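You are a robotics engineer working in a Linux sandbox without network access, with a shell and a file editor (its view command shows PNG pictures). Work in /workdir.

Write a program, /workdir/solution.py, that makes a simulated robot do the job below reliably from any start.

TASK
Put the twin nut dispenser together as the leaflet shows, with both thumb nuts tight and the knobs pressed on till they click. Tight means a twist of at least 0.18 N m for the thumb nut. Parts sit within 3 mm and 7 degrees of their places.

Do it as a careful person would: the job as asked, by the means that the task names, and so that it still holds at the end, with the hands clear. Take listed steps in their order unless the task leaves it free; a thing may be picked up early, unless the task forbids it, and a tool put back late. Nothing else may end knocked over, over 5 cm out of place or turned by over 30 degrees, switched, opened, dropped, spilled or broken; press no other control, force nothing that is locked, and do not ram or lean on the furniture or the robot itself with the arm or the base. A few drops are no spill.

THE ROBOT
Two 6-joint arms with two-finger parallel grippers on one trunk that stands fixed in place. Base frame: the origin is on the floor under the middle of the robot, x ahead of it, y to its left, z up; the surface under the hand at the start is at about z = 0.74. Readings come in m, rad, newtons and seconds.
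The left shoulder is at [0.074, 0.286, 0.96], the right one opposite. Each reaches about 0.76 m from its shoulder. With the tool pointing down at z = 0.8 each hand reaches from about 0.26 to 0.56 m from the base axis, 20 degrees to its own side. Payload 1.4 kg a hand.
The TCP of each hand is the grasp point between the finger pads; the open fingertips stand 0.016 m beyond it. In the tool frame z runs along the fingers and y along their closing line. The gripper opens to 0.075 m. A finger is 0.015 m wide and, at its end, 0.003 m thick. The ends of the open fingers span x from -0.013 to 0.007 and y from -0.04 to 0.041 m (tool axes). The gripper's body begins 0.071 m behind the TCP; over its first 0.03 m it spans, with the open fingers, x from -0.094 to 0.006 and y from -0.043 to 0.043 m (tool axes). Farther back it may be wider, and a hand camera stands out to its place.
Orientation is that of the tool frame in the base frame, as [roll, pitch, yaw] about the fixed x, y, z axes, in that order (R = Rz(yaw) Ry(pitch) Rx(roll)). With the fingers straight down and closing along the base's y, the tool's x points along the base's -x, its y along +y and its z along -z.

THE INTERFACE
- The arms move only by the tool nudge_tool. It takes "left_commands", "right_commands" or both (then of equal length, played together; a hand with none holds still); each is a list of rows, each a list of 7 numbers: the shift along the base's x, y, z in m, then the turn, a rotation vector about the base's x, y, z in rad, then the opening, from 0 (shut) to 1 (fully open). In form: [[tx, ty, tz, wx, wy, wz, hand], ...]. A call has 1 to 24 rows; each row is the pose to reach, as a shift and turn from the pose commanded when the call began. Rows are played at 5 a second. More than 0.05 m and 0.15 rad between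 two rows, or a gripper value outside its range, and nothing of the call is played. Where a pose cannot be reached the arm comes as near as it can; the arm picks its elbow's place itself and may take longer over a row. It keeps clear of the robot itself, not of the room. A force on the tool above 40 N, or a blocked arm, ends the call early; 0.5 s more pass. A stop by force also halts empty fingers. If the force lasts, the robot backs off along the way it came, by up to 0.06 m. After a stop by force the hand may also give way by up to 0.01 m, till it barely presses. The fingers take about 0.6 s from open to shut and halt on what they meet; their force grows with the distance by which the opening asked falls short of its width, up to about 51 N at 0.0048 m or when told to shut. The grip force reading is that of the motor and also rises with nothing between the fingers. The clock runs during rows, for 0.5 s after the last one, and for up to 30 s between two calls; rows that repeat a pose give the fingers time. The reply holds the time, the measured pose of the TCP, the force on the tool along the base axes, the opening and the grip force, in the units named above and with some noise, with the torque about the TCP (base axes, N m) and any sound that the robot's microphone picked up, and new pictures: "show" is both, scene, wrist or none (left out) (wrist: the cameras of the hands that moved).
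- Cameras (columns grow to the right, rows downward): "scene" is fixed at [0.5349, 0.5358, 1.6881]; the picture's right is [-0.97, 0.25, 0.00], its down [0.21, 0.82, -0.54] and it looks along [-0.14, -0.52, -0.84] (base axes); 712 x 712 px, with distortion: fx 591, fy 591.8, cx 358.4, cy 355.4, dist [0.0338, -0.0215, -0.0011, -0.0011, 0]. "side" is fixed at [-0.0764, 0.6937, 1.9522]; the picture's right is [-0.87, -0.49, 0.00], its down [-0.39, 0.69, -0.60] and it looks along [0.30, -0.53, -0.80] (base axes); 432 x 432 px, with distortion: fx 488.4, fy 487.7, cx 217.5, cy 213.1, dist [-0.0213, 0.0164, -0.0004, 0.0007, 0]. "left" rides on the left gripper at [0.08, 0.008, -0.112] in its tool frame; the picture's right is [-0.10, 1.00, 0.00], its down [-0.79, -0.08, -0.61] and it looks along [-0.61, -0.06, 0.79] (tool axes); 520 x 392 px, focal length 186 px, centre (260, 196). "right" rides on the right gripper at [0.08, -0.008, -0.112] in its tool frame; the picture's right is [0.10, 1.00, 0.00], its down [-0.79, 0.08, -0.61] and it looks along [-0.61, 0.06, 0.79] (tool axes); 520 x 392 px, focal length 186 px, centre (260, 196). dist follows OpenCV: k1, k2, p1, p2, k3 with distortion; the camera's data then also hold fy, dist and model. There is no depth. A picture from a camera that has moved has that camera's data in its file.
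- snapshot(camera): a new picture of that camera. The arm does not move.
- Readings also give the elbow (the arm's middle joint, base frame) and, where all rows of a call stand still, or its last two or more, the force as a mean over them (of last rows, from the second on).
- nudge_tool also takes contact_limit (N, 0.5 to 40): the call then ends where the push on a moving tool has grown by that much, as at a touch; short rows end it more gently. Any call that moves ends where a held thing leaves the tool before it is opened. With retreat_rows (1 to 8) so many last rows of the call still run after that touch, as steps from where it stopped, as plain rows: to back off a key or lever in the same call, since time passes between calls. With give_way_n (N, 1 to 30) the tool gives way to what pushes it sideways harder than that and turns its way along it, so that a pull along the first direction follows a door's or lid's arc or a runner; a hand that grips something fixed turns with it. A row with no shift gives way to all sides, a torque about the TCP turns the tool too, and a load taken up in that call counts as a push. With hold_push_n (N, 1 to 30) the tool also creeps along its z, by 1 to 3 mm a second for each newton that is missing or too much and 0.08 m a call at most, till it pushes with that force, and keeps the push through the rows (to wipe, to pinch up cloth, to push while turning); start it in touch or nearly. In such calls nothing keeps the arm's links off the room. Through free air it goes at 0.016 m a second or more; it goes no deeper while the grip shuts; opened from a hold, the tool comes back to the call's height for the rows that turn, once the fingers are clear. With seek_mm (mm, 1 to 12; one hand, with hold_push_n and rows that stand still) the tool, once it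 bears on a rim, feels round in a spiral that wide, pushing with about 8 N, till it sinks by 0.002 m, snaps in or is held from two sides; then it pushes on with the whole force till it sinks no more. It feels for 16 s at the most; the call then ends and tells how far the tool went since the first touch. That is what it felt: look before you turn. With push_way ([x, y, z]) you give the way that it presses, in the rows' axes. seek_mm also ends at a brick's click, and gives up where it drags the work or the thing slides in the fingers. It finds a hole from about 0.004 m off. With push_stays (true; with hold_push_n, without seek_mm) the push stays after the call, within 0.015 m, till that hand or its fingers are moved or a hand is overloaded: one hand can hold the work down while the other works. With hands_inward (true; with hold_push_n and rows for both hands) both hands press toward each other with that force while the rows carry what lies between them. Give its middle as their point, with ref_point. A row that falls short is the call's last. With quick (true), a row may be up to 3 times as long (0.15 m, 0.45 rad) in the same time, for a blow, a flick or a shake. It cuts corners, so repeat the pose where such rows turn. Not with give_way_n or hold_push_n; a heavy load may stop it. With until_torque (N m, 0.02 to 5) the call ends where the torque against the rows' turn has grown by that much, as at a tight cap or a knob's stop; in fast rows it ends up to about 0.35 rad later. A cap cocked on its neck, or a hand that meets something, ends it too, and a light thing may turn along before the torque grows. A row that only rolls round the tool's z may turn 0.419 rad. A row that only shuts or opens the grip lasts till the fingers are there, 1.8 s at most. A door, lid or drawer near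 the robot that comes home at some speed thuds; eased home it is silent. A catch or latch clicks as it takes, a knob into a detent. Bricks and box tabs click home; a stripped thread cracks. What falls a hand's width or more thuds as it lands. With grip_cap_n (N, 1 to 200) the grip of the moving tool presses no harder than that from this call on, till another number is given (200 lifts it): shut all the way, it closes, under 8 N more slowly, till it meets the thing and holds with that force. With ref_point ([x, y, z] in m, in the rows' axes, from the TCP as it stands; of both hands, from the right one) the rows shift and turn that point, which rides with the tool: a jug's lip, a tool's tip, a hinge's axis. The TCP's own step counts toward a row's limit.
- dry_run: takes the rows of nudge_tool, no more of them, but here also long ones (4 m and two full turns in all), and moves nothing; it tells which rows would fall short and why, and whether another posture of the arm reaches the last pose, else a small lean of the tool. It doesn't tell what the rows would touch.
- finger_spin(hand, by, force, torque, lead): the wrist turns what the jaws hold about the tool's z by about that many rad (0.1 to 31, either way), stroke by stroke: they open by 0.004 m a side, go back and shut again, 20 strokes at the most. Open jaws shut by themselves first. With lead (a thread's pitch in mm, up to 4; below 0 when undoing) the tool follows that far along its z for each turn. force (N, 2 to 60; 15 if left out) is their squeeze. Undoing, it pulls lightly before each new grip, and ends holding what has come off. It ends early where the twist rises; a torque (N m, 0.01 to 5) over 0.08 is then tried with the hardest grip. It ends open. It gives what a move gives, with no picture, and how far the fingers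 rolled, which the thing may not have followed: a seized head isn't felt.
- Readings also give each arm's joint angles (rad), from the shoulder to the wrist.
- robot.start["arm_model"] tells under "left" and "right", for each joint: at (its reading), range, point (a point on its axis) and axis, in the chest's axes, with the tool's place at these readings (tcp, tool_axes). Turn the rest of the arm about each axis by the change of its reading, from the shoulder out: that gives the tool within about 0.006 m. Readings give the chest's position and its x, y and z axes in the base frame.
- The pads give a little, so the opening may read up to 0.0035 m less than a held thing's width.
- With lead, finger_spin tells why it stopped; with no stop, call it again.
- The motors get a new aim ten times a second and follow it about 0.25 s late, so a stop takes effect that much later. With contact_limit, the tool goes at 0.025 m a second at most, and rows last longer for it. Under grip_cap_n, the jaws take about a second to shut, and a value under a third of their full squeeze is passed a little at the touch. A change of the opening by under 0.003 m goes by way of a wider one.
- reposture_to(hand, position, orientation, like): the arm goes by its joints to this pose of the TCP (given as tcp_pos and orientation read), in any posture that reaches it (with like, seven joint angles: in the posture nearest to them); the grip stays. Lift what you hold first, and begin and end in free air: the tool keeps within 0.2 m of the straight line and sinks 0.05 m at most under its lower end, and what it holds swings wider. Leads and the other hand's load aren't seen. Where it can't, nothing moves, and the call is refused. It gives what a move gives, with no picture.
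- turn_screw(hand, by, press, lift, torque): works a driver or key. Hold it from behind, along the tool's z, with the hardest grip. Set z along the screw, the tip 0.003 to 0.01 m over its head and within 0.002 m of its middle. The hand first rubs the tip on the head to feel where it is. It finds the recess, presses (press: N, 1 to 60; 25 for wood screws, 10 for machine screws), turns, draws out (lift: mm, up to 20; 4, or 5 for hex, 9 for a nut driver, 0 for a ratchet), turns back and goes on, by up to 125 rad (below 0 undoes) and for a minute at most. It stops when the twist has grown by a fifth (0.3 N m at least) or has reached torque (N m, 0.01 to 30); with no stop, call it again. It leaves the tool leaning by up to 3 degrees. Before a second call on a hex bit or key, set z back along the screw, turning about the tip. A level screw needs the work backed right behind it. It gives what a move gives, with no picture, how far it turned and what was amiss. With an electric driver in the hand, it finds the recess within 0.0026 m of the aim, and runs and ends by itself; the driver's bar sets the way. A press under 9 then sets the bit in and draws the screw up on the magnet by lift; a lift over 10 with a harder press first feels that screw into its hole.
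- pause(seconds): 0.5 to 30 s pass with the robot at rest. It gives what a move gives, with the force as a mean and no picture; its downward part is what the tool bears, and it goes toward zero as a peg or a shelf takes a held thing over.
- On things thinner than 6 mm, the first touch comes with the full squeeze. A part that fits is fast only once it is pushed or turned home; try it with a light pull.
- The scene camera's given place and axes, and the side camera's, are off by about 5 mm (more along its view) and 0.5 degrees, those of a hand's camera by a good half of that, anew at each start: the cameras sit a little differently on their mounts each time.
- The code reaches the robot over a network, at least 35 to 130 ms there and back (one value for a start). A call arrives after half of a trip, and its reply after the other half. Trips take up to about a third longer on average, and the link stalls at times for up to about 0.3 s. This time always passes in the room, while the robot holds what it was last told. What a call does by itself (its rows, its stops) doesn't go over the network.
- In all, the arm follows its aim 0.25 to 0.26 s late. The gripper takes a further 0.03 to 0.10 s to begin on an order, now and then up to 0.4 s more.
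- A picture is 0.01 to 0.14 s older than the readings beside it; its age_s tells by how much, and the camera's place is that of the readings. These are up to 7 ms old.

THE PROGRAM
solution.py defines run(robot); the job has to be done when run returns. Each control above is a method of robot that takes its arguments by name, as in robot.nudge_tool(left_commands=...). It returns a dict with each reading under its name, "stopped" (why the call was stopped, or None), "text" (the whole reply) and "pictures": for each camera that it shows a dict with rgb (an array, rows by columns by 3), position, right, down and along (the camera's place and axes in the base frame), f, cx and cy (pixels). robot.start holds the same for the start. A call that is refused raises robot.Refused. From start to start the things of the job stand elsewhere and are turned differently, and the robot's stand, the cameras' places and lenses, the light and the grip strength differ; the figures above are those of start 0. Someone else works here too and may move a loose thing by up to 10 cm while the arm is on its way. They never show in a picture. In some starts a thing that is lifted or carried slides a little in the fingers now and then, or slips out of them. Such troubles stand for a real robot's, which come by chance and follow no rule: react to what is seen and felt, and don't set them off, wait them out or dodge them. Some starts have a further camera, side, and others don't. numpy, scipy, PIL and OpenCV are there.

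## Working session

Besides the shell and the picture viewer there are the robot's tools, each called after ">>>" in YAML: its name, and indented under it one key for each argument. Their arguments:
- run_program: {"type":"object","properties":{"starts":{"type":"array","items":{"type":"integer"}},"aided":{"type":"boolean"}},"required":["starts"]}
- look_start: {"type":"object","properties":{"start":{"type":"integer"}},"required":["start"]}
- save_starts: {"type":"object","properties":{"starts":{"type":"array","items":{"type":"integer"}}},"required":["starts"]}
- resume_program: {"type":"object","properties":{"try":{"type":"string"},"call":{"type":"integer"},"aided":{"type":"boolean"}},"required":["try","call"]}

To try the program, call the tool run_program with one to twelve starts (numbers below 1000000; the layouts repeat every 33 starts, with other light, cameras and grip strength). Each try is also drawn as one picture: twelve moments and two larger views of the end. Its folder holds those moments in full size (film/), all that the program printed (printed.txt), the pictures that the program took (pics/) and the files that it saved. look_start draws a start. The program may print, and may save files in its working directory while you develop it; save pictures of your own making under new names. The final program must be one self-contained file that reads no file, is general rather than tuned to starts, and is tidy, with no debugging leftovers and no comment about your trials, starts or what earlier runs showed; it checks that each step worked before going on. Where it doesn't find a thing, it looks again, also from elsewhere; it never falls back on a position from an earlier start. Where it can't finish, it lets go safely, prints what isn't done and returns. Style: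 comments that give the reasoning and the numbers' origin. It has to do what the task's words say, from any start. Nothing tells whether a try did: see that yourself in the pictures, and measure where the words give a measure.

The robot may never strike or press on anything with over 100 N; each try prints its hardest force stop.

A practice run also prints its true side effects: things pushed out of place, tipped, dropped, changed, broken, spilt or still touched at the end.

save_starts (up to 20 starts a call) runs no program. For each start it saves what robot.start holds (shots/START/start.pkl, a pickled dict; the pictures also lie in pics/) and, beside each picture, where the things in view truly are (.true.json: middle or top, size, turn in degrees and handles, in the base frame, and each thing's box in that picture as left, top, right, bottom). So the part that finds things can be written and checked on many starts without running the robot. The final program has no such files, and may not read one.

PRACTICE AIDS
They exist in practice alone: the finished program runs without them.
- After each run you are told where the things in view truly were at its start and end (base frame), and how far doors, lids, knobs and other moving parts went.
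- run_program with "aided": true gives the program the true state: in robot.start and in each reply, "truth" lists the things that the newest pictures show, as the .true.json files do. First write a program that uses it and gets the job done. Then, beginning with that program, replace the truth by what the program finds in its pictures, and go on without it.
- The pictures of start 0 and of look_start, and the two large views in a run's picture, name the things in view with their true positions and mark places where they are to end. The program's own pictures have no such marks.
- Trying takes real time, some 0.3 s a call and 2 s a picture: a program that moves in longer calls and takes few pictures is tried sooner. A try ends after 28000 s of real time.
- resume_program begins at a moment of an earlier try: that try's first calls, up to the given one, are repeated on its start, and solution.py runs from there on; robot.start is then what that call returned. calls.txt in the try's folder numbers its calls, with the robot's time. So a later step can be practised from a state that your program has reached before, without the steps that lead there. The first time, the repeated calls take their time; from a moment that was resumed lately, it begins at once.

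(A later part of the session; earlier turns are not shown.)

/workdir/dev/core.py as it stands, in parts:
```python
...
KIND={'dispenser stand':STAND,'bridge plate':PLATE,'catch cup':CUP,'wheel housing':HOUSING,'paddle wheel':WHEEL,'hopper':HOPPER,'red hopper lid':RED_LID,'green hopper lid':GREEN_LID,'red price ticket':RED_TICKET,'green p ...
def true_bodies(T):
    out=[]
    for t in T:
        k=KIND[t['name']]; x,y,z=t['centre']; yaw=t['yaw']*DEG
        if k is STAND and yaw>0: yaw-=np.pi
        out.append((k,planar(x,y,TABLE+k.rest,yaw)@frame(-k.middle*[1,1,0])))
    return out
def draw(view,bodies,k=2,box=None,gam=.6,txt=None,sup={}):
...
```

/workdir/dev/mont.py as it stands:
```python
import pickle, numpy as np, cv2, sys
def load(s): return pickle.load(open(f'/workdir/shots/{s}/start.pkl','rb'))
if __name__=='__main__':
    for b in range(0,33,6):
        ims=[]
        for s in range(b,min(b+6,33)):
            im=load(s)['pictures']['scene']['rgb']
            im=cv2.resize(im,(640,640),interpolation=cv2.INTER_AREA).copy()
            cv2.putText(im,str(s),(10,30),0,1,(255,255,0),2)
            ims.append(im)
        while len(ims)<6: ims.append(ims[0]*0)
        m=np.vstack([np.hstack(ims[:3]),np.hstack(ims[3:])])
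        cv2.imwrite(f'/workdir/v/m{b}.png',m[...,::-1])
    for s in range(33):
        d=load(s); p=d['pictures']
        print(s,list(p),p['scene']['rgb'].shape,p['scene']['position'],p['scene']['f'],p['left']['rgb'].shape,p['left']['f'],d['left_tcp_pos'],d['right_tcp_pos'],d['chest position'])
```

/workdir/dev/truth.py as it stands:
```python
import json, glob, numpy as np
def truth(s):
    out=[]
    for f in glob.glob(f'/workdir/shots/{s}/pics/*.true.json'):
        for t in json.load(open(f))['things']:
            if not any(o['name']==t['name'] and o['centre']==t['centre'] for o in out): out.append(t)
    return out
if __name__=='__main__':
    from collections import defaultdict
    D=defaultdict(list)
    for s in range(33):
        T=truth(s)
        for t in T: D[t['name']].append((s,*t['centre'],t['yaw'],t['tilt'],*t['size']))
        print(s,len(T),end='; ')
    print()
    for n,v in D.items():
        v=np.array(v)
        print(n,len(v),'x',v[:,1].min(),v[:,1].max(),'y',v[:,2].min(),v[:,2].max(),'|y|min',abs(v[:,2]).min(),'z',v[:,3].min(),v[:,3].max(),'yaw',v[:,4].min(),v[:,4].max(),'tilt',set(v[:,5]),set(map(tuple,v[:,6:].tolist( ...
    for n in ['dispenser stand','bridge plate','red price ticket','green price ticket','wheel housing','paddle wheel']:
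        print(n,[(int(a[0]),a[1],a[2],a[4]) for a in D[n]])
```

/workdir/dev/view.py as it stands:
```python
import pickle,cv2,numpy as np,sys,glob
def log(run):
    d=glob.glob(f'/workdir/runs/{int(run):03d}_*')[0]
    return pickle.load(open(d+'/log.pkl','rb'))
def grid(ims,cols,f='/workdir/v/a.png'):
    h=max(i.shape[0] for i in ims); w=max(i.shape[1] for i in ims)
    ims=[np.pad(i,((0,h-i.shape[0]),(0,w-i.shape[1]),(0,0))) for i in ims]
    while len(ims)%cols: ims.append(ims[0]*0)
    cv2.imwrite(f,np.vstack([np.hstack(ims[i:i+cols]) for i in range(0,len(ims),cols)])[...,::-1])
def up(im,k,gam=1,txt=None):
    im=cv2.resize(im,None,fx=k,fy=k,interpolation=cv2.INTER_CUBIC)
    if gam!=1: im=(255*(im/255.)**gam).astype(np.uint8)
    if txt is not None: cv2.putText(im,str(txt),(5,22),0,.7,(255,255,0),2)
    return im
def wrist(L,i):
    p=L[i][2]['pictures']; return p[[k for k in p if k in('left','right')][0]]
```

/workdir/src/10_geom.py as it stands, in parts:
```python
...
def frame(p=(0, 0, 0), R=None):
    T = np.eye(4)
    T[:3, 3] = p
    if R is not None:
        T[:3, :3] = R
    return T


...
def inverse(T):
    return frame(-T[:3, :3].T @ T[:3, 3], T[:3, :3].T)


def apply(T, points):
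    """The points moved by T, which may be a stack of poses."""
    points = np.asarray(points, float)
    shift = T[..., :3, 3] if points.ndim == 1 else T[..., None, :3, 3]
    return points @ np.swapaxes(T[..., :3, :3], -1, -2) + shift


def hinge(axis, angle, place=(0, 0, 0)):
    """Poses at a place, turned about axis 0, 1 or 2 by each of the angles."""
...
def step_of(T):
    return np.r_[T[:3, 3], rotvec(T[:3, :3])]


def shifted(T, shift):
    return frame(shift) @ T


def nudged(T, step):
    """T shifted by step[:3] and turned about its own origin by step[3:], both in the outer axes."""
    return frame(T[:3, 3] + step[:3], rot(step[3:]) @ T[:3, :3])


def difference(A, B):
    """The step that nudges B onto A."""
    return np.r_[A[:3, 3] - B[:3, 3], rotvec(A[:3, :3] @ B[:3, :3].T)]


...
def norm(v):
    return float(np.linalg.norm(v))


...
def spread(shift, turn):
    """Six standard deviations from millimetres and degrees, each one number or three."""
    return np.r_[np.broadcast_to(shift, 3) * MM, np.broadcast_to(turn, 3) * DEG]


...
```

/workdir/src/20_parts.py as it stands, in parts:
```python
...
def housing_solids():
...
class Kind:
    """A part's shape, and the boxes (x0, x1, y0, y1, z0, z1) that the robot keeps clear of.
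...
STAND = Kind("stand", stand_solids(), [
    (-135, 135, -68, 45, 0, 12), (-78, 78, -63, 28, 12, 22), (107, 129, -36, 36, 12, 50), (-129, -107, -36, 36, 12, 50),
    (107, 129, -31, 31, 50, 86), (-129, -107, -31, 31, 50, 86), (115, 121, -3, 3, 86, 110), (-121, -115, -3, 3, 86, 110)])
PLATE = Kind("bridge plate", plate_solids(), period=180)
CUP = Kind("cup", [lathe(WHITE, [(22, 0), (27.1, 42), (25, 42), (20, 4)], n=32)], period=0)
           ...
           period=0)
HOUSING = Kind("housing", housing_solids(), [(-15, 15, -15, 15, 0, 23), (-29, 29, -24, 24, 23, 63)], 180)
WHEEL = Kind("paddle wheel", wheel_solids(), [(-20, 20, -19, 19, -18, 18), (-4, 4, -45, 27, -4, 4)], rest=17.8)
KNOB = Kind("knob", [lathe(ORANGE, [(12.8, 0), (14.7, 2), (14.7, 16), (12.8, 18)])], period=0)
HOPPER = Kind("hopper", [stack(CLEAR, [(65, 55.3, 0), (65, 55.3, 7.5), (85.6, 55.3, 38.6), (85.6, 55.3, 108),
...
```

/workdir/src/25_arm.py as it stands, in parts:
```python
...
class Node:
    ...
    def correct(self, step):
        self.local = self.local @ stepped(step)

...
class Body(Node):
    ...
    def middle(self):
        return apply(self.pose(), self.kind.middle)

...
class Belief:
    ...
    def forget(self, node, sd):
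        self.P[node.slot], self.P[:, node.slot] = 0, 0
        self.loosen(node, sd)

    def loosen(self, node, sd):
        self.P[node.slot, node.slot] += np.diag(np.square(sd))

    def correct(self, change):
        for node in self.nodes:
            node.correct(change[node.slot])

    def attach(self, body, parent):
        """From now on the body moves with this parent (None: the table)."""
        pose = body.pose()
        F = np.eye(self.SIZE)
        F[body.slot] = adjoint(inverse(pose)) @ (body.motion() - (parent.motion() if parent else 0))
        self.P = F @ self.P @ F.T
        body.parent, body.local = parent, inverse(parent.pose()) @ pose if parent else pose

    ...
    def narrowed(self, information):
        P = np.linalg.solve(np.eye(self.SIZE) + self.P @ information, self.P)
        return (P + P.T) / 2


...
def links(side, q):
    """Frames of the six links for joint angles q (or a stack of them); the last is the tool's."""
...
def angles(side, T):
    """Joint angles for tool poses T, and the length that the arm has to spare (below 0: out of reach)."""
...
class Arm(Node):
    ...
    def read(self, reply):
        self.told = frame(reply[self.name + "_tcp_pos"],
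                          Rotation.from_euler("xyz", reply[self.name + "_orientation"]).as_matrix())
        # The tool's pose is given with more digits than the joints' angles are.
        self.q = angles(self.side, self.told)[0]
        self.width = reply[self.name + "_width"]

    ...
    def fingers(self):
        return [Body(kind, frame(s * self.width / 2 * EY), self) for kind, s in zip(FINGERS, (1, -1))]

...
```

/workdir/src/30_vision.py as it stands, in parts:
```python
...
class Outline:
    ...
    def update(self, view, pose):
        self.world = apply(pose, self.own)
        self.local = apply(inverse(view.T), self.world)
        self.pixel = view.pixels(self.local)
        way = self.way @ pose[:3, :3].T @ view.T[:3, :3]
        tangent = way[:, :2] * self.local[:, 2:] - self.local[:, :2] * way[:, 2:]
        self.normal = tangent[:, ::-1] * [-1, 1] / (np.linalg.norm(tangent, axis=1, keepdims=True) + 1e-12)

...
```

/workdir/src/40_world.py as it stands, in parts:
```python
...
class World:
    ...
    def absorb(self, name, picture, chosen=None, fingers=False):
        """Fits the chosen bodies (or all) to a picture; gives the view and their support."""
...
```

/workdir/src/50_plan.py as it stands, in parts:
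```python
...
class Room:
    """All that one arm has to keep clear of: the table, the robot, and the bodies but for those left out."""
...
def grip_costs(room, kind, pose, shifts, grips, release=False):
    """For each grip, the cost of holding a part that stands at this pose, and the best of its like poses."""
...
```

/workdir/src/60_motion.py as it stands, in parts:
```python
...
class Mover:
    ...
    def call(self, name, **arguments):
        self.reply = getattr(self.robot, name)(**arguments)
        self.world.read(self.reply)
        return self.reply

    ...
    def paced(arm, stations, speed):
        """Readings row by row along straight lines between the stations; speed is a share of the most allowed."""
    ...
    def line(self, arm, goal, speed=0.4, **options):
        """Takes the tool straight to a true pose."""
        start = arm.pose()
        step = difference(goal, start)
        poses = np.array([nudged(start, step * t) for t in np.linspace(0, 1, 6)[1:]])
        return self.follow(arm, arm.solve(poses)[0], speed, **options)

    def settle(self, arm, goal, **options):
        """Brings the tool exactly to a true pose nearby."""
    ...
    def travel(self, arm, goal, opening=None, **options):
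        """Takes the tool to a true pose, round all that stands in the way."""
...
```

```bash
cd /workdir; python - <<'E'
s=open('src/20_parts.py').read()
s=s.replace('''HOUSING = Kind("housing", housing_solids(), [(-15, 15, -15, 15, 0, 23), (-29, 29, -24, 24, 23, 63)], 180)''','''HOUSING = Kind("housing", housing_solids(), [
    (-15, 15, -15, 15, 0, 23), (-29, 29, -24, 24, 23, 40), (-29, -25, -24, 24, 40, 63), (25, 29, -24, 24, 40, 63),
    (-29, 29, -24, -20, 40, 63), (-29, 29, 20, 24, 40, 63)], 180)''')
open('src/20_parts.py','w').write(s)
E
cat > src/70_hands.py <<'E'


# ------------------------------------------------------------------ taking and placing parts

def polar(arm, azimuth, radius, height, tilt):
    """A tool pose in front of an arm's foot; the azimuth (degrees) counts away from the other arm."""
    return (frame(arm.foot * (1, 1, 0)) @ hinge(2, -arm.side * azimuth * DEG) @ frame((radius, 0, height))
            @ hinge(1, -tilt * DEG) @ DOWN)


SURVEY = [(-45, 0.30, 1.0, 20), (-20, 0.42, 1.0, 35), (0, 0.24, 0.98, 5), (25, 0.42, 1.0, 35), (60, 0.30, 1.0, 20)]
PARK = 35, 0.2, 1.05, 10


class Seat:
    """Where a part belongs on its parent, and how far it travels there after it could first touch."""

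    def __init__(self, parent, local, entry):
        self.parent, self.local, self.entry = parent, local, entry * MM

    def pose(self):
        return self.parent.pose() @ self.local


class Hands(Mover):
    def look(self, camera, chosen=None, **options):
        """Takes in the last reply's picture from this camera, or else a new one."""
        picture = self.reply.get("pictures", {}).pop(camera, None) or self.picture(camera)
        self.view, support = self.world.absorb(camera, picture, chosen, **options)
        return support

    def both(self, goals, **options):
        """Takes the two arms straight to their goals, high over the table."""
        arms = list(self.world.arms.values())
        ends = [angles(arm.side, goal)[0] for arm, goal in zip(arms, goals)]
        count = max(len(self.paced(arm, [arm.q, q], 1)) for arm, q in zip(arms, ends)) + 1
        commands = [self.led(arm, np.linspace(arm.q, q, count + 1)[1:]) for arm, q in zip(arms, ends)]
        self.call("nudge_tool", **options, **{arm.name + "_commands": self.rows(arm, rows + rows[-1:], OPEN)
                                              for arm, rows in zip(arms, commands)})
        for arm, rows in zip(arms, commands):
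            arm.command, arm.opening = rows[-1], OPEN

    def use(self, arm):
        """Gets the other arm out of the way."""
        other = next(a for a in self.world.arms.values() if a is not arm)
        if norm(other.pose()[:3, 3] - polar(other, *PARK)[:3, 3]) > 0.05:
            self.travel(other, polar(other, *PARK), hold=0)

    def reach(self, arm, goal, across=2 * MM, along=1.5 * MM, tries=3):
        """Takes the tool straight to a pose, and corrects what friction has left."""
        for _ in range(tries):
            self.line(arm, goal, hold=0)
            miss = difference(goal, arm.pose())
            if norm(miss[:2]) < across and abs(miss[2]) < along:
                break

    def hold(self, arm, body, grip, force):
        """Shuts the fingers on a part, which squares itself to them."""
        self.fingers(arm, 0, grip_cap_n=force, show="wrist")
        belief = self.world.belief
        belief.attach(body, arm)
        arm.held = body
        in_tool = body.local[:3, :3]
        slot = body.slot
        free = np.kron(np.eye(2), in_tool.T) @ np.diag(spread((1, 5, 0.3), (4, 1, 8)))
        belief.P[slot, slot] += free @ free.T
        miss = difference(inverse(grip.T), body.local)
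        H = np.zeros_like(belief.P)
        rows = np.kron(np.eye(2), in_tool)[[1, 3, 5]] / spread(0.8, 1.0)[[1, 3, 5], None]
        H[slot, slot] = rows.T @ rows
        belief.P = belief.narrowed(H)
        belief.correct(belief.P[:, slot] @ rows.T @ (miss / spread(0.8, 1.0))[[1, 3, 5]])

    def pick(self, arm, body, grip, pose, force=25):
        body.local = inverse(body.parent.pose()) @ pose if body.parent else pose
        self.use(arm)
        over = max(body.kind.mesh.high[2] - apply(grip.T, (0, 0, 0.016))[2], 0) + 0.022
        self.travel(arm, shifted(body.pose() @ grip.T, over * EZ), grip.opening, show="wrist")
        self.look(arm.name)
        self.reach(arm, body.pose() @ grip.T)
        self.hold(arm, body, grip, force)
        self.look(arm.name)
        self.line(arm, shifted(arm.pose(), 0.03 * EZ), hold=0)

    def aim(self, arm, seat, height):
        """The tool's pose that holds its part this far out of the seat."""
        return seat.pose() @ frame(height * EZ) @ inverse(arm.held.local)

    def offset(self, arm, seat):
        """Where the held part is, seen from its seat."""
        return step_of(inverse(seat.pose()) @ arm.held.pose())

    def align(self, arm, seat, gap=4 * MM):
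        self.travel(arm, self.aim(arm, seat, seat.entry + 0.018), show="wrist")
        self.world.belief.loosen(arm.held, spread(0.7, 1))
        self.look(arm.name)
        for _ in range(3):
            self.settle(arm, self.aim(arm, seat, seat.entry + gap), show="wrist")
            self.look(arm.name)
            if norm(self.offset(arm, seat)[:2]) < 0.7 * MM:
                break

    def release(self, arm, seat, grip, away=EZ):
        body = arm.held
        self.fingers(arm, min(grip.opening, grip.width + 0.012))
        arm.held = None
        body.parent, body.local = seat.parent, seat.local
        self.world.belief.forget(body, spread(1.2, 1.5))
        self.line(arm, shifted(arm.pose(), 0.045 * away), show="wrist")
        return self.look(arm.name)

    def choose(self, body, seat, grips=None):
        """The arm and grip that best take this part to its seat, with the like poses at both ends."""
        grips = grips or GRIPS[body.kind]
        best = np.inf,
        for arm in self.world.arms.values():
            room = Room(self.world, arm, [body], other_arm=False)
            taking, here = grip_costs(room, body.kind, body.pose(), [0 * EZ, 0.035 * EZ], grips)
            placing, there = grip_costs(room, body.kind, seat.pose(), [0 * EZ, (seat.entry + 0.018) * seat.pose()[:3, 2]], grips, True)
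            total = taking + placing + [g.cost for g in grips]
            k = total.argmin()
            if total[k] < best[0]:
                best = total[k], arm, grips[k], here[k], there[k]
        return best
E
cat > dev/harness.py <<'E'
import sys; sys.path.insert(0,'/workdir/dev')
import core, copyreg, traceback
from core import *
def _kind(n): return getattr(core,n)
KN={id(v):k for k,v in vars(core).items() if isinstance(v,Kind)}
copyreg.pickle(Kind,lambda k:(_kind,(KN[id(k)],)) if id(k) in KN else (copyreg._reconstructor,(Kind,object,None),k.__dict__))
def pack(r):
    r=dict(r)
    if r.get('pictures'): r['pictures']={c:{**p,'rgb':cv2.imencode('.png',np.ascontiguousarray(p['rgb']))[1]} for c,p in r['pictures'].items()}
    return r
def unpack(r):
    r=dict(r)
    if r.get('pictures'): r['pictures']={c:{**p,'rgb':cv2.imdecode(p['rgb'],1)} for c,p in r['pictures'].items()}
    return r
class Logged:
    def __init__(s,robot): s.r=robot; s.start=robot.start; s.Refused=robot.Refused; s.n=0; s.f=open('calls.pkl','wb'); s.truth={}; s.t=0; s.note('start',{},robot.start)
    def note(s,name,k,r):
        pickle.dump((s.n,name,k,pack(r)),s.f); s.f.flush(); s.last=r; s.t=r.get('time_s',s.t)
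        if r.get('truth'): s.truth=r['truth']
        if r.get('stopped'): print('  STOP',s.n,r['stopped'])
        for l in r.get('text','').split('\n'):
            if 'sound' in l or 'heard' in l or 'click' in l: print('  ',s.n,l)
    def __getattr__(s,name):
        def f(**k):
            r=getattr(s.r,name)(**k); s.n+=1; s.note(name,k,r); return r
        return f
def calls(run):
    f=open(glob.glob(f'/workdir/runs/{int(run):03d}_*')[0]+'/calls.pkl','rb'); out={}
    try:
        while 1: n,name,k,r=pickle.load(f); out[n if name!='start' else -1]=(name,k,r)
    except EOFError: return out
def key(r): return '%.1f_%.4f_%.4f'%(r['time_s'],r['left_tcp_pos'][0],r['right_tcp_pos'][0])
def checkpoint(job,name=''):
    d={k:v for k,v in vars(job).items() if k not in('robot','view','reply')}
    pickle.dump((job.robot.n,d),open('ck_%s_%03d.pkl'%(key(job.robot.last),job.robot.n),'wb')); print('== checkpoint',name,'call',job.robot.n,'t',job.robot.t)
def restore(job,robot):
    f=sorted(glob.glob('/workdir/runs/*/ck_%s_*.pkl'%key(robot.start)))[0]
    robot.n,d=pickle.load(open(f,'rb')); vars(job).update(d); job.reply=dict(robot.start,pictures={}); job.robot=robot; job.world.read(robot.start)
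def things(robot):
    t=robot.truth
    return t['things'] if isinstance(t,dict) else t
def ckpt(run,n):
    return pickle.load(open(glob.glob(f'/workdir/runs/{int(run):03d}_*/ck_*_{n:03d}.pkl')[0],'rb'))[1]
E
cat > dev/ex.py <<'E'
from harness import *
U=np.array([1e3]*3+[1/DEG]*3)
class X(Hands):
    def look(s,camera,chosen=None,**o):
        sup=super().look(camera,chosen,**o)
        cv2.imwrite('v%03d_%s.jpg'%(s.robot.n,camera),draw(s.view,s.world.bodies,2,txt=s.robot.n,sup=sup)[...,::-1])
        bad=[b.kind.name for b,x in sup.items() if x<Fit.GOOD]
        if bad: print('  look',s.robot.n,'poor:',bad)
        if getattr(s,'seat',None) and camera in s.world.arms and s.world.arms[camera].held: s.report(s.world.arms[camera])
        return sup
    def true(s,b):
        c=[t for t in things(s.robot) if KIND.get(t['name']) is b.kind and norm(np.array(t['centre'])-b.middle())<.03]
        return c[0] if c else None
    def report(s,arm,txt=''):
        b=arm.held; o=s.offset(arm,s.seat); t,ts=s.true(b),s.true(s.stand); msg=''
        if t and ts:
            TS=true_bodies([ts])[0][1]; e=apply(inverse(s.stand.pose()),b.middle())-apply(inverse(TS),t['centre'])
            msg=' est-true %s tilt %s'%((e*1e3).round(1),t['tilt'])
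        print('  ',s.robot.n,txt,b.kind.name,'off',(o*U).round(1),msg)
    def of(s,kind): return sorted([b for b in s.world.bodies if b.kind is kind],key=lambda b:-b.pose()[1,3])
def begin(robot,st=None):
    robot=Logged(robot); j=X(robot,World(robot.start))
    if robot.start['time_s']>0: restore(j,robot); return j
    w=j.world
    for k,T in true_bodies(truth(st)): w.add(k,T,spread((3,3,.2),(.1,.1,3)))
    j.stand=j.of(STAND)[0]
    for c in('scene','left','right'): j.look(c,fingers=c in w.arms)
    L,R=w.arms.values()
    for i in range(5):
        j.both([polar(L,*SURVEY[i]),polar(R,*SURVEY[4-i])],show='wrist')
        for c in w.arms: j.look(c,fingers=True)
    checkpoint(j,'survey'); return j
def fetch(j,b,seat,grips=None,force=25):
    c,arm,g,here,there=j.choose(b,seat,grips); print(b.kind.name,arm.name,'tilt',g.tilt,'w',g.width,'cost %.1f'%c)
    seat.local=inverse(seat.parent.pose())@there; j.seat=None
    j.pick(arm,b,g,here,force); print('   width',arm.width,'force',j.reply[arm.name+'_grasp_force'],'in hand',(difference(b.local,inverse(g.T))*U).round(1))
    j.seat=seat; j.grip=g; j.arm=arm
    j.align(arm,seat); return arm,g
def lower(j,h,speed=.15,**k):
    j.line(j.arm,j.aim(j.arm,j.seat,h),speed,show='wrist',**k); print('   force',j.reply[j.arm.name+'_wrist_force']); j.look(j.arm.name)
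E
cat > solution.py <<'E'
import sys; sys.path.insert(0,'/workdir/dev')
from ex import *
def run(robot):
    j=begin(robot,24); S=j.stand
    for b,s in zip(j.of(CUP),(-1,1)):
        arm,g=fetch(j,b,Seat(S,at(s*48,0,12),7.5),force=12); lower(j,-.002); j.release(arm,j.seat,g); print('  placed',(step_of(inverse(j.seat.local)@b.local)*U).round(1)); checkpoint(j,'cup')
    b=j.of(PLATE)[0]; arm,g=fetch(j,b,Seat(S,at(0,0,86),24),force=40); checkpoint(j,'plate over')
    lower(j,.014); lower(j,-.002)
    checkpoint(j,'plate down')
E
```

```text
(no output)
```

>>> run_program:
  starts: [24]
  aided: true

```text
start 24: the program ran to its end; ended at 113 s after 41 calls; force stops 0; side effects: nd bridge is still touched; picture: runs/010_start24/film.png
truly, at the start (base frame, m): dispenser stand middle [0.501, -0.017, 0.795], turned -90.0 degrees; bridge plate middle [0.377, -0.007, 0.745], turned -87.0 degrees; catch cup middle [0.302, 0.233, 0.761], turned 177.0 degrees; wheel housing middle [0.405, 0.403, 0.771], turned 94.0 degrees; paddle wheel middle [0.425, 0.224, 0.758], turned -83.0 degrees; hopper middle [0.521, 0.429, 0.794], turned -18.0 degrees; red hopper lid middle [0.519, 0.205, 0.754], turned -78.0 degrees; red price ticket middle [0.605, -0.305, 0.769], turned -94.0 degrees; catch cup middle [0.33, -0.276, 0.761], turned -18.0 degrees; wheel housing middle [0.527, -0.211, 0.771], turned -75.0 degrees; paddle wheel middle [0.481, -0.304, 0.758], turned -95.0 degrees; hopper middle [0.524, -0.392, 0.794], turned 79.0 degrees; green hopper lid middle [0.413, -0.467, 0.754], turned -120.0 degrees; green price ticket middle [0.611, -0.219, 0.769], turned -94.0 degrees; thumb nut middle [0.59, 0.21, 0.748], turned 92.0 degrees; wheel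 knob middle [0.34, 0.158, 0.749], turned -6.0 degrees
truly, at the end (base frame, m): dispenser stand middle [0.501, -0.017, 0.795], turned -90.0 degrees; bridge plate middle [0.513, -0.017, 0.836], turned -90.0 degrees; catch cup middle [0.512, 0.029, 0.777], turned 165.0 degrees; wheel housing middle [0.405, 0.403, 0.771], turned 94.0 degrees; paddle wheel middle [0.425, 0.224, 0.758], turned -83.0 degrees; hopper middle [0.521, 0.429, 0.794], turned -18.0 degrees; red hopper lid middle [0.519, 0.205, 0.754], turned -78.0 degrees; red price ticket middle [0.605, -0.305, 0.769], turned -94.0 degrees; catch cup middle [0.513, -0.065, 0.777], turned 13.0 degrees; wheel housing middle [0.527, -0.211, 0.771], turned -75.0 degrees; paddle wheel middle [0.481, -0.304, 0.758], turned -95.0 degrees; hopper middle [0.524, -0.392, 0.794], turned 79.0 degrees; green hopper lid middle [0.413, -0.467, 0.754], turned -120.0 degrees; green price ticket middle [0.611, -0.219, 0.769], turned -94.0 degrees; thumb nut middle [0.59, 0.21, 0.748], turned 92.0 degrees; wheel knob middle [0.34, 0.158, 0.749], turned -6.0 degrees
 width 0.0516 force 15.8 in hand [ 2.1  0.3  0.1 -0.4  0.7  0.1]
   12  cup off [-0.5 -0.9 20.3 -0.9 -1.  -0.4]  est-true [-1.   0.4 -1.7] tilt 1
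   13  cup off [-2.1  0.2  9.8 -0.2 -0.   0.1]  est-true [-0.7 -0.2 -1.2] tilt 1
   14  cup off [ 0.8 -1.3  8.4 -0.3  0.1 -0. ]  est-true [-1.9  0.1 -1.6] tilt 0
  look 15 poor: ['stand', 'red lid']
   15  cup off [ 0.2 -1.8  8.1 -0.3  0.  -0.1]  est-true [-1.7 -0.1 -0.9] tilt 0
   force [-2.0, 1.6, 0.7]
   16  cup off [ 1.1 -0.6  3.5  0.1  0.1 -0.1]  est-true [-1.3 -0.6 -2.5] tilt 1
  placed [ 0.9  0.5  1.6 -0.2 -0.1  0.1]
== checkpoint cup call 18 t 54.6
cup right tilt 18 w 0.054 cost 0.0
  look 20 poor: ['cup']
  look 23 poor: ['red ticket']
   width 0.0516 force 15.7 in hand [ 1.7  0.1 -0.2  0.1  1.1 -0.1]
  look 25 poor: ['green ticket']
   25  cup off [-4.7 -1.5 23.8 -0.4 -0.4  0.5]  est-true [-0.4 -0.1 -2.2] tilt 1
  look 26 poor: ['green ticket']
   26  cup off [-2.6 -0.7  9.3 -0.3  0.1  0.1]  est-true [-0.9 -0.3 -1.7] tilt 0
  look 27 poor: ['green ticket']
   27  cup off [-1.5 -0.1 10.1 -0.2 -0.1  0.2]  est-true [-0.3 -0.3 -1.9] tilt 0
  look 28 poor: ['green ticket']
   28  cup off [-0.5 -2.5  7.5 -0.5  0.2  0.1]  est-true [-0.2  0.2 -1.5] tilt 0
   force [-1.3, -1.1, 2.2]
  look 29 poor: ['green ticket']
   29  cup off [-0.4  1.   4.3  0.4  0.2  0.3]  est-true [-0.7  0.1 -2.7] tilt 1
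  look 31 poor: ['green ticket']
  placed [-1.   1.1  0.9 -0.5  0.5  0.2]
== checkpoint cup call 31 t 88.6
bridge plate right tilt 30 w 0.0624 cost 1.0
   width 0.0623 force 37.8 in hand [ 2.1 -0.   1.1 -0.1  1.  -0.2]
  look 36 poor: ['red lid', 'red ticket', 'housing']
   36  bridge plate off [ 4.2 -6.6 30.4 -1.1 -0.7 -0.4]  est-true [ 0.1  1.  -2.6] tilt 2
  look 37 poor: ['red lid']
   37  bridge plate off [ 1.7 -5.1 24.6 -0.8 -0.5 -0. ]  est-true [-0.3  0.5 -2.4] tilt 1
  look 38 poor: ['red lid', 'housing']
   38  bridge plate off [ 0.1 -2.8 24.2 -0.6 -0.3  0.1]  est-true [-1.   0.7 -1.8] tilt 1
  look 39 poor: ['red lid', 'housing']
   39  bridge plate off [ 1.1 -2.7 23.9 -0.7 -0.2  0.1]  est-true [ 0.   0.8 -2.1] tilt 1
== checkpoint plate over call 39 t 109.0
   force [0.0, -0.1, -1.0]
  look 40 poor: ['red lid', 'red ticket']
   40  bridge plate off [-1.   1.1 17.3 -0.  -0.1  0. ]  est-true [-1.   0.6 -2.7] tilt 0
   force [-0.4, -0.2, -1.6]
  look 41 poor: ['red lid', 'red ticket']
   41  bridge plate off [-1.1  0.9  1.6  0.7  0.3 -0. ]  est-true [-1.   0.3 -3.4] tilt 1
== checkpoint plate down call 41 t 113.0
```

```bash
cd /workdir/dev; cat > an.py <<'E'
from harness import *
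def track(run,first=None):
    C=calls(run); r0=C[-1][2]
    cmd={}
    for h,s in(('left',-1),('right',1)):
        a=Arm(h,r0); cmd[h]=links(s,a.q)[5]
    if first: 
        for h,a in first['world'].arms.items(): cmd[h]=links(a.side,a.command)[5]
    prev=r0; out=[]
    for n,(name,k,r) in C.items():
        if name!='nudge_tool': 
            if 'left_tcp_pos' in r: prev=r
            continue
        for h,s in(('left',-1),('right',1)):
            if h+'_commands' in k:
                rows=np.array(k[h+'_commands']); Q=np.array([angles(s,nudged(cmd[h],x[:6]))[0] for x in rows]); cmd[h]=nudged(cmd[h],rows[-1,:6])
                out.append((n,h,Arm(h,prev).q,Q,Arm(h,r).q,r['time_s']-prev['time_s'],r))
        prev=r
    return out
if __name__=='__main__':
    for n,h,q0,Q,q,dt,r in track(sys.argv[1]):
        print(n,h[0],len(Q),'%.1fs'%dt,'moved',((q-q0)*1e3).round().astype(int),'lag',((Q[-1]-q)*1e3).round(1),'q',q.round(2))
E
python an.py 10; cd ../runs/010*; python -c "
import cv2,sys; sys.path.insert(0,'/workdir/dev')
from view import grid
grid([cv2.imread(f)[:560,120:920,::-1] for f in ('v015_left.jpg','v028_right.jpg','v039_right.jpg','v041_right.jpg')],2)"
```

```text
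1 l 14 5.8s moved [   6 -346  274 -270    1 -759] lag [  0.8 -22.2  19.6 -17.6  -8.8 -13.1] q [ 0.78 -0.05  1.78  1.06  1.58  0.01]
1 r 14 5.8s moved [-1191  -103   -24  -227    19  -132] lag [ -3.5  -9.8 -14.9 -12.5  -9.1 -12.6] q [-1.05 -0.06  1.79  1.05  1.58  0.  ]
2 l 11 3.5s moved [-440  222 -149 -322   -8  -15] lag [ -2.2  18.  -18.5 -17.4 -11.6  10.7] q [ 0.34  0.18  1.63  0.73  1.57 -0.01]
2 r 11 3.5s moved [ 622  233 -157 -319  -11   -3] lag [ -1.1  19.9 -21.  -14.7  -7.8  -1. ] q [-0.43  0.18  1.64  0.73  1.57  0.  ]
3 l 10 3.4s moved [-343 -223  229  501    1    5] lag [ -8.1  -9.7  -2.5  17.9 -13.1   4.4] q [ 0.   -0.05  1.86  1.24  1.57 -0.01]
3 r 10 3.4s moved [ 433 -217  212  510   -6    3] lag [  1.8 -13.8  12.6  12.    7.6  -4.3] q [ 0.01 -0.04  1.85  1.24  1.56  0.  ]
4 l 10 3.5s moved [-444  224 -231 -503   -1    0] lag [ -0.5  16.9 -16.7 -16.   -0.7  13.1] q [-0.44  0.18  1.63  0.73  1.57 -0.01]
4 r 10 3.5s moved [ 348  216 -211 -508    2   -1] lag [  3.1  20.4 -21.3 -17.    5.2 -11.6] q [0.35 0.17 1.64 0.73 1.56 0.  ]
5 l 10 3.4s moved [-604 -228  152  324    4    4] lag [ -7.3 -17.   17.6   5.4  -5.7   9.3] q [-1.05 -0.05  1.78  1.06  1.58 -0.  ]
5 r 10 3.4s moved [ 435 -230  157  316    6   -4] lag [  3.9 -12.4   8.8  12.6   9.6   0.5] q [ 0.79 -0.05  1.79  1.05  1.57 -0.  ]
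6 r 14 4.2s moved [-1411  -183   -54   392   -30  -109] lag [  1.8 -11.2 -13.4  12.2  -2.4  -2.2] q [-0.62 -0.24  1.74  1.44  1.54 -0.11]
7 l 16 3.9s moved [1323    8  758 -794  -33  -43] lag [  4.6   2.   10.7  -9.6  -4.2 -11.2] q [ 0.27 -0.04  2.54  0.26  1.54 -0.04]
8 l 5 2.0s moved [   6  140   64 -182    2    1] lag [ -3.2  16.   10.7 -22.2  -3.6   1.1] q [ 0.28  0.1   2.61  0.08  1.54 -0.04]
9 l 1 0.9s moved [ -4 -10  -1 -12  -1   1] lag [ -5.9 -14.1   0.4 -17.  -14.1  -0.9] q [ 0.28  0.09  2.61  0.07  1.54 -0.04]
10 l 1 2.4s moved [ 0  0 -1 -1 -4 -1] lag [ -5.6 -13.6   1.2 -16.4 -10.6   0.2] q [ 0.28  0.09  2.61  0.07  1.54 -0.04]
11 l 4 1.8s moved [   3 -119  -43  160    1   -1] lag [ -3.7  -9.5 -21.1  16.4  -2.    0.7] q [ 0.28 -0.03  2.56  0.23  1.54 -0.04]
12 l 17 4.2s moved [  260   970 -1480   510    -2    44] lag [ 3.2 10.5 -2.8 -0.2  5.8  6.6] q [ 0.54  0.94  1.08  0.74  1.54 -0.  ]
13 l 13 3.8s moved [  7   0  42 -55  21   6] lag [ 1.9 -6.   2.4 -3.7  0.3  3. ] q [0.55 0.94 1.13 0.69 1.56 0.01]
14 l 13 3.4s moved [5 0 3 0 3 5] lag [ -0.8 -10.8   1.   -4.2  -2.1  -1.1] q [0.55 0.94 1.13 0.69 1.56 0.01]
15 l 13 3.6s moved [-2 -2  5 -4 -2  0] lag [ -0.2 -12.2  -6.3   1.1  -1.   -0.6] q [0.55 0.94 1.13 0.68 1.56 0.01]
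16 l 4 1.7s moved [  2   4  14 -24   1   0] lag [ -2.   13.6  11.2 -27.   -2.1   0.2] q [0.55 0.94 1.15 0.66 1.56 0.01]
17 l 1 1.3s moved [-1  1 -1 -3  0  1] lag [ -1.   13.   12.3 -24.4  -2.6  -0.7] q [0.55 0.94 1.15 0.66 1.56 0.01]
18 l 6 1.8s moved [   1  -35 -109  155    1   -1] lag [ -0.7 -35.4  -4.1   3.   -2.5   1.3] q [0.55 0.91 1.04 0.81 1.56 0.01]
19 l 19 4.9s moved [-1197 -1187   700   612    -6   -68] lag [-12.1  -3.5  12.3   7.3  -5.7  -7.9] q [-0.65 -0.28  1.74  1.42  1.56 -0.06]
20 r 11 2.9s moved [  706   331   702 -1138    20   123] lag [ 13.7  13.7  14.1 -23.9  14.5  19.6] q [0.08 0.09 2.43 0.31 1.56 0.01]
21 r 4 1.7s moved [   6  104   72 -193    2   14] lag [  3.7  12.9   6.5 -18.1   1.9   9.6] q [0.08 0.19 2.51 0.11 1.56 0.03]
22 r 1 0.8s moved [ -1  -1 -10   4   2  -3] lag [  4.6   0.9 -10.7  11.8  10.5  -6.9] q [0.08 0.19 2.5  0.12 1.57 0.02]
23 r 1 2.3s moved [ 1  1 -6 10  2  1] lag [ 3.3  0.1 -4.7  1.6  8.2 -8.1] q [0.09 0.19 2.49 0.13 1.57 0.02]
24 r 4 1.8s moved [  0 -96 -41 134  -2   0] lag [  3.2 -18.5 -16.1  24.3   1.9   2. ] q [0.09 0.1  2.45 0.26 1.57 0.02]
25 r 16 4.0s moved [  392   780 -1251   452   -59  -163] lag [ -2.5  19.8 -23.1  13.3  -1.5  -4.8] q [ 0.48  0.88  1.2   0.71  1.51 -0.14]
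26 r 13 3.8s moved [ -7  21  19 -41  -8   3] lag [-1.9 -4.6  1.3 -2.2  0.8 -1.7] q [ 0.47  0.9   1.22  0.67  1.5  -0.14]
27 r 13 3.5s moved [-1  0 -4  1  2 -2] lag [-1.7 -7.4  3.3 -1.8 -0.5  0.3] q [ 0.47  0.9   1.21  0.68  1.5  -0.14]
28 r 13 3.5s moved [-3 -2 13 -7 -1  2] lag [ 0.5 -9.9 -5.3  1.4  0.5 -1.2] q [ 0.47  0.9   1.23  0.67  1.5  -0.14]
29 r 4 1.7s moved [  1   3  12 -29  -1   0] lag [ -0.2  21.7  11.8 -26.6   3.6   0.4] q [ 0.47  0.9   1.24  0.64  1.5  -0.14]
30 r 1 1.3s moved [ 0  6 -1 -1  1  0] lag [ -0.1  15.8  12.6 -25.6   3.1   0.6] q [ 0.47  0.91  1.24  0.64  1.5  -0.14]
31 r 6 1.8s moved [  1 -47 -84 145   0   1] lag [ -0.6 -32.  -16.7  14.1  -0.2  -0.5] q [ 0.47  0.86  1.15  0.78  1.5  -0.14]
32 r 9 2.9s moved [ 358 -281  762 -569  370  732] lag [  5.7 -27.2   7.2  -9.5  14.6  14.9] q [0.83 0.58 1.91 0.21 1.87 0.6 ]
33 r 3 1.6s moved [ -3  77   2 -58   7   0] lag [  3.6  11.8  -1.5 -24.6  17.3   3.4] q [0.82 0.66 1.92 0.16 1.88 0.6 ]
34 r 1 1.2s moved [  1   0   1 -10   7   0] lag [  3.1  11.7  -2.2 -15.1  10.1   3.9] q [0.82 0.66 1.92 0.15 1.88 0.6 ]
35 r 4 1.7s moved [ -2 -56 -17 107  -2   0] lag [  2.2 -46.4 -20.5   4.8   3.5   1.5] q [0.82 0.6  1.9  0.25 1.88 0.6 ]
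36 r 9 2.5s moved [-219  179 -733  497  -61 -148] lag [ -1.2   3.9 -39.8 -30.4   0.8  -9.4] q [0.6  0.78 1.17 0.75 1.82 0.45]
37 r 13 3.6s moved [  1   7  13 -28  -6  -5] lag [ -0.4 -15.6 -22.9 -16.7   7.   -1.8] q [0.6  0.79 1.18 0.72 1.82 0.44]
38 r 13 3.4s moved [  0   8 -12  -1  -1  -2] lag [ -2.2 -22.3 -16.3 -18.8   5.7  -0.7] q [0.6  0.79 1.17 0.72 1.82 0.44]
39 r 13 3.5s moved [-3 -4  8 -6 -3 -1] lag [  0.5 -21.9 -25.  -15.7  10.    0.6] q [0.6  0.79 1.18 0.72 1.81 0.44]
40 r 5 1.9s moved [  1  15   6 -30   4   1] lag [ -0.4  -3.1  15.8 -50.1   7.4  -0.7] q [0.6  0.8  1.18 0.69 1.82 0.44]
41 r 6 2.1s moved [  2   2  64 -77   3   2] lag [ -1.7  11.3  -3.1 -33.3   4.5  -2.2] q [0.6  0.81 1.25 0.61 1.82 0.44]
```

View /workdir/v/a.png

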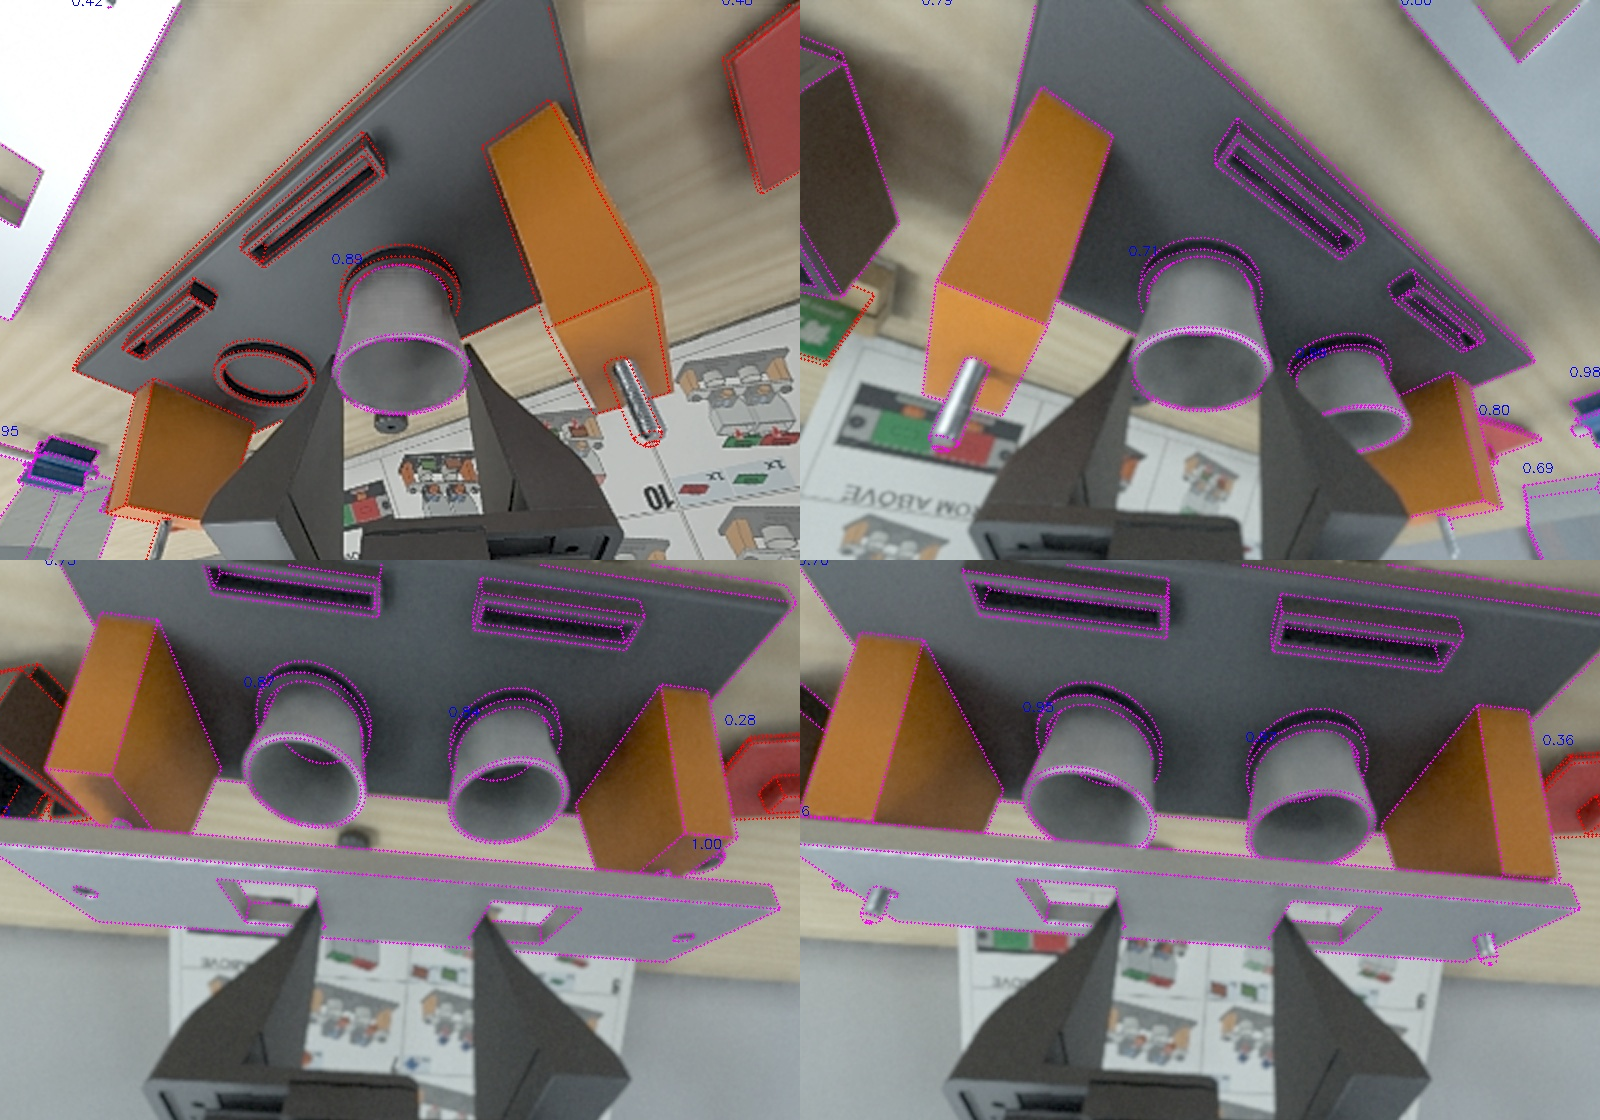

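```bash
cd /workdir/dev; python -c "
from harness import *
C=calls(10)
def P(n): return list(unpack(C[n][2])['pictures'].values())[0]['rgb']
grid([up(P(32)[:230,100:420],2.6,.6),up(P(34)[:230,100:420],2.6,.6),up(P(15)[60:260,200:460],3.2,.6),up(P(41)[100:260,300:500],4.1,.6)],2)"
```

```text
(no output)
```

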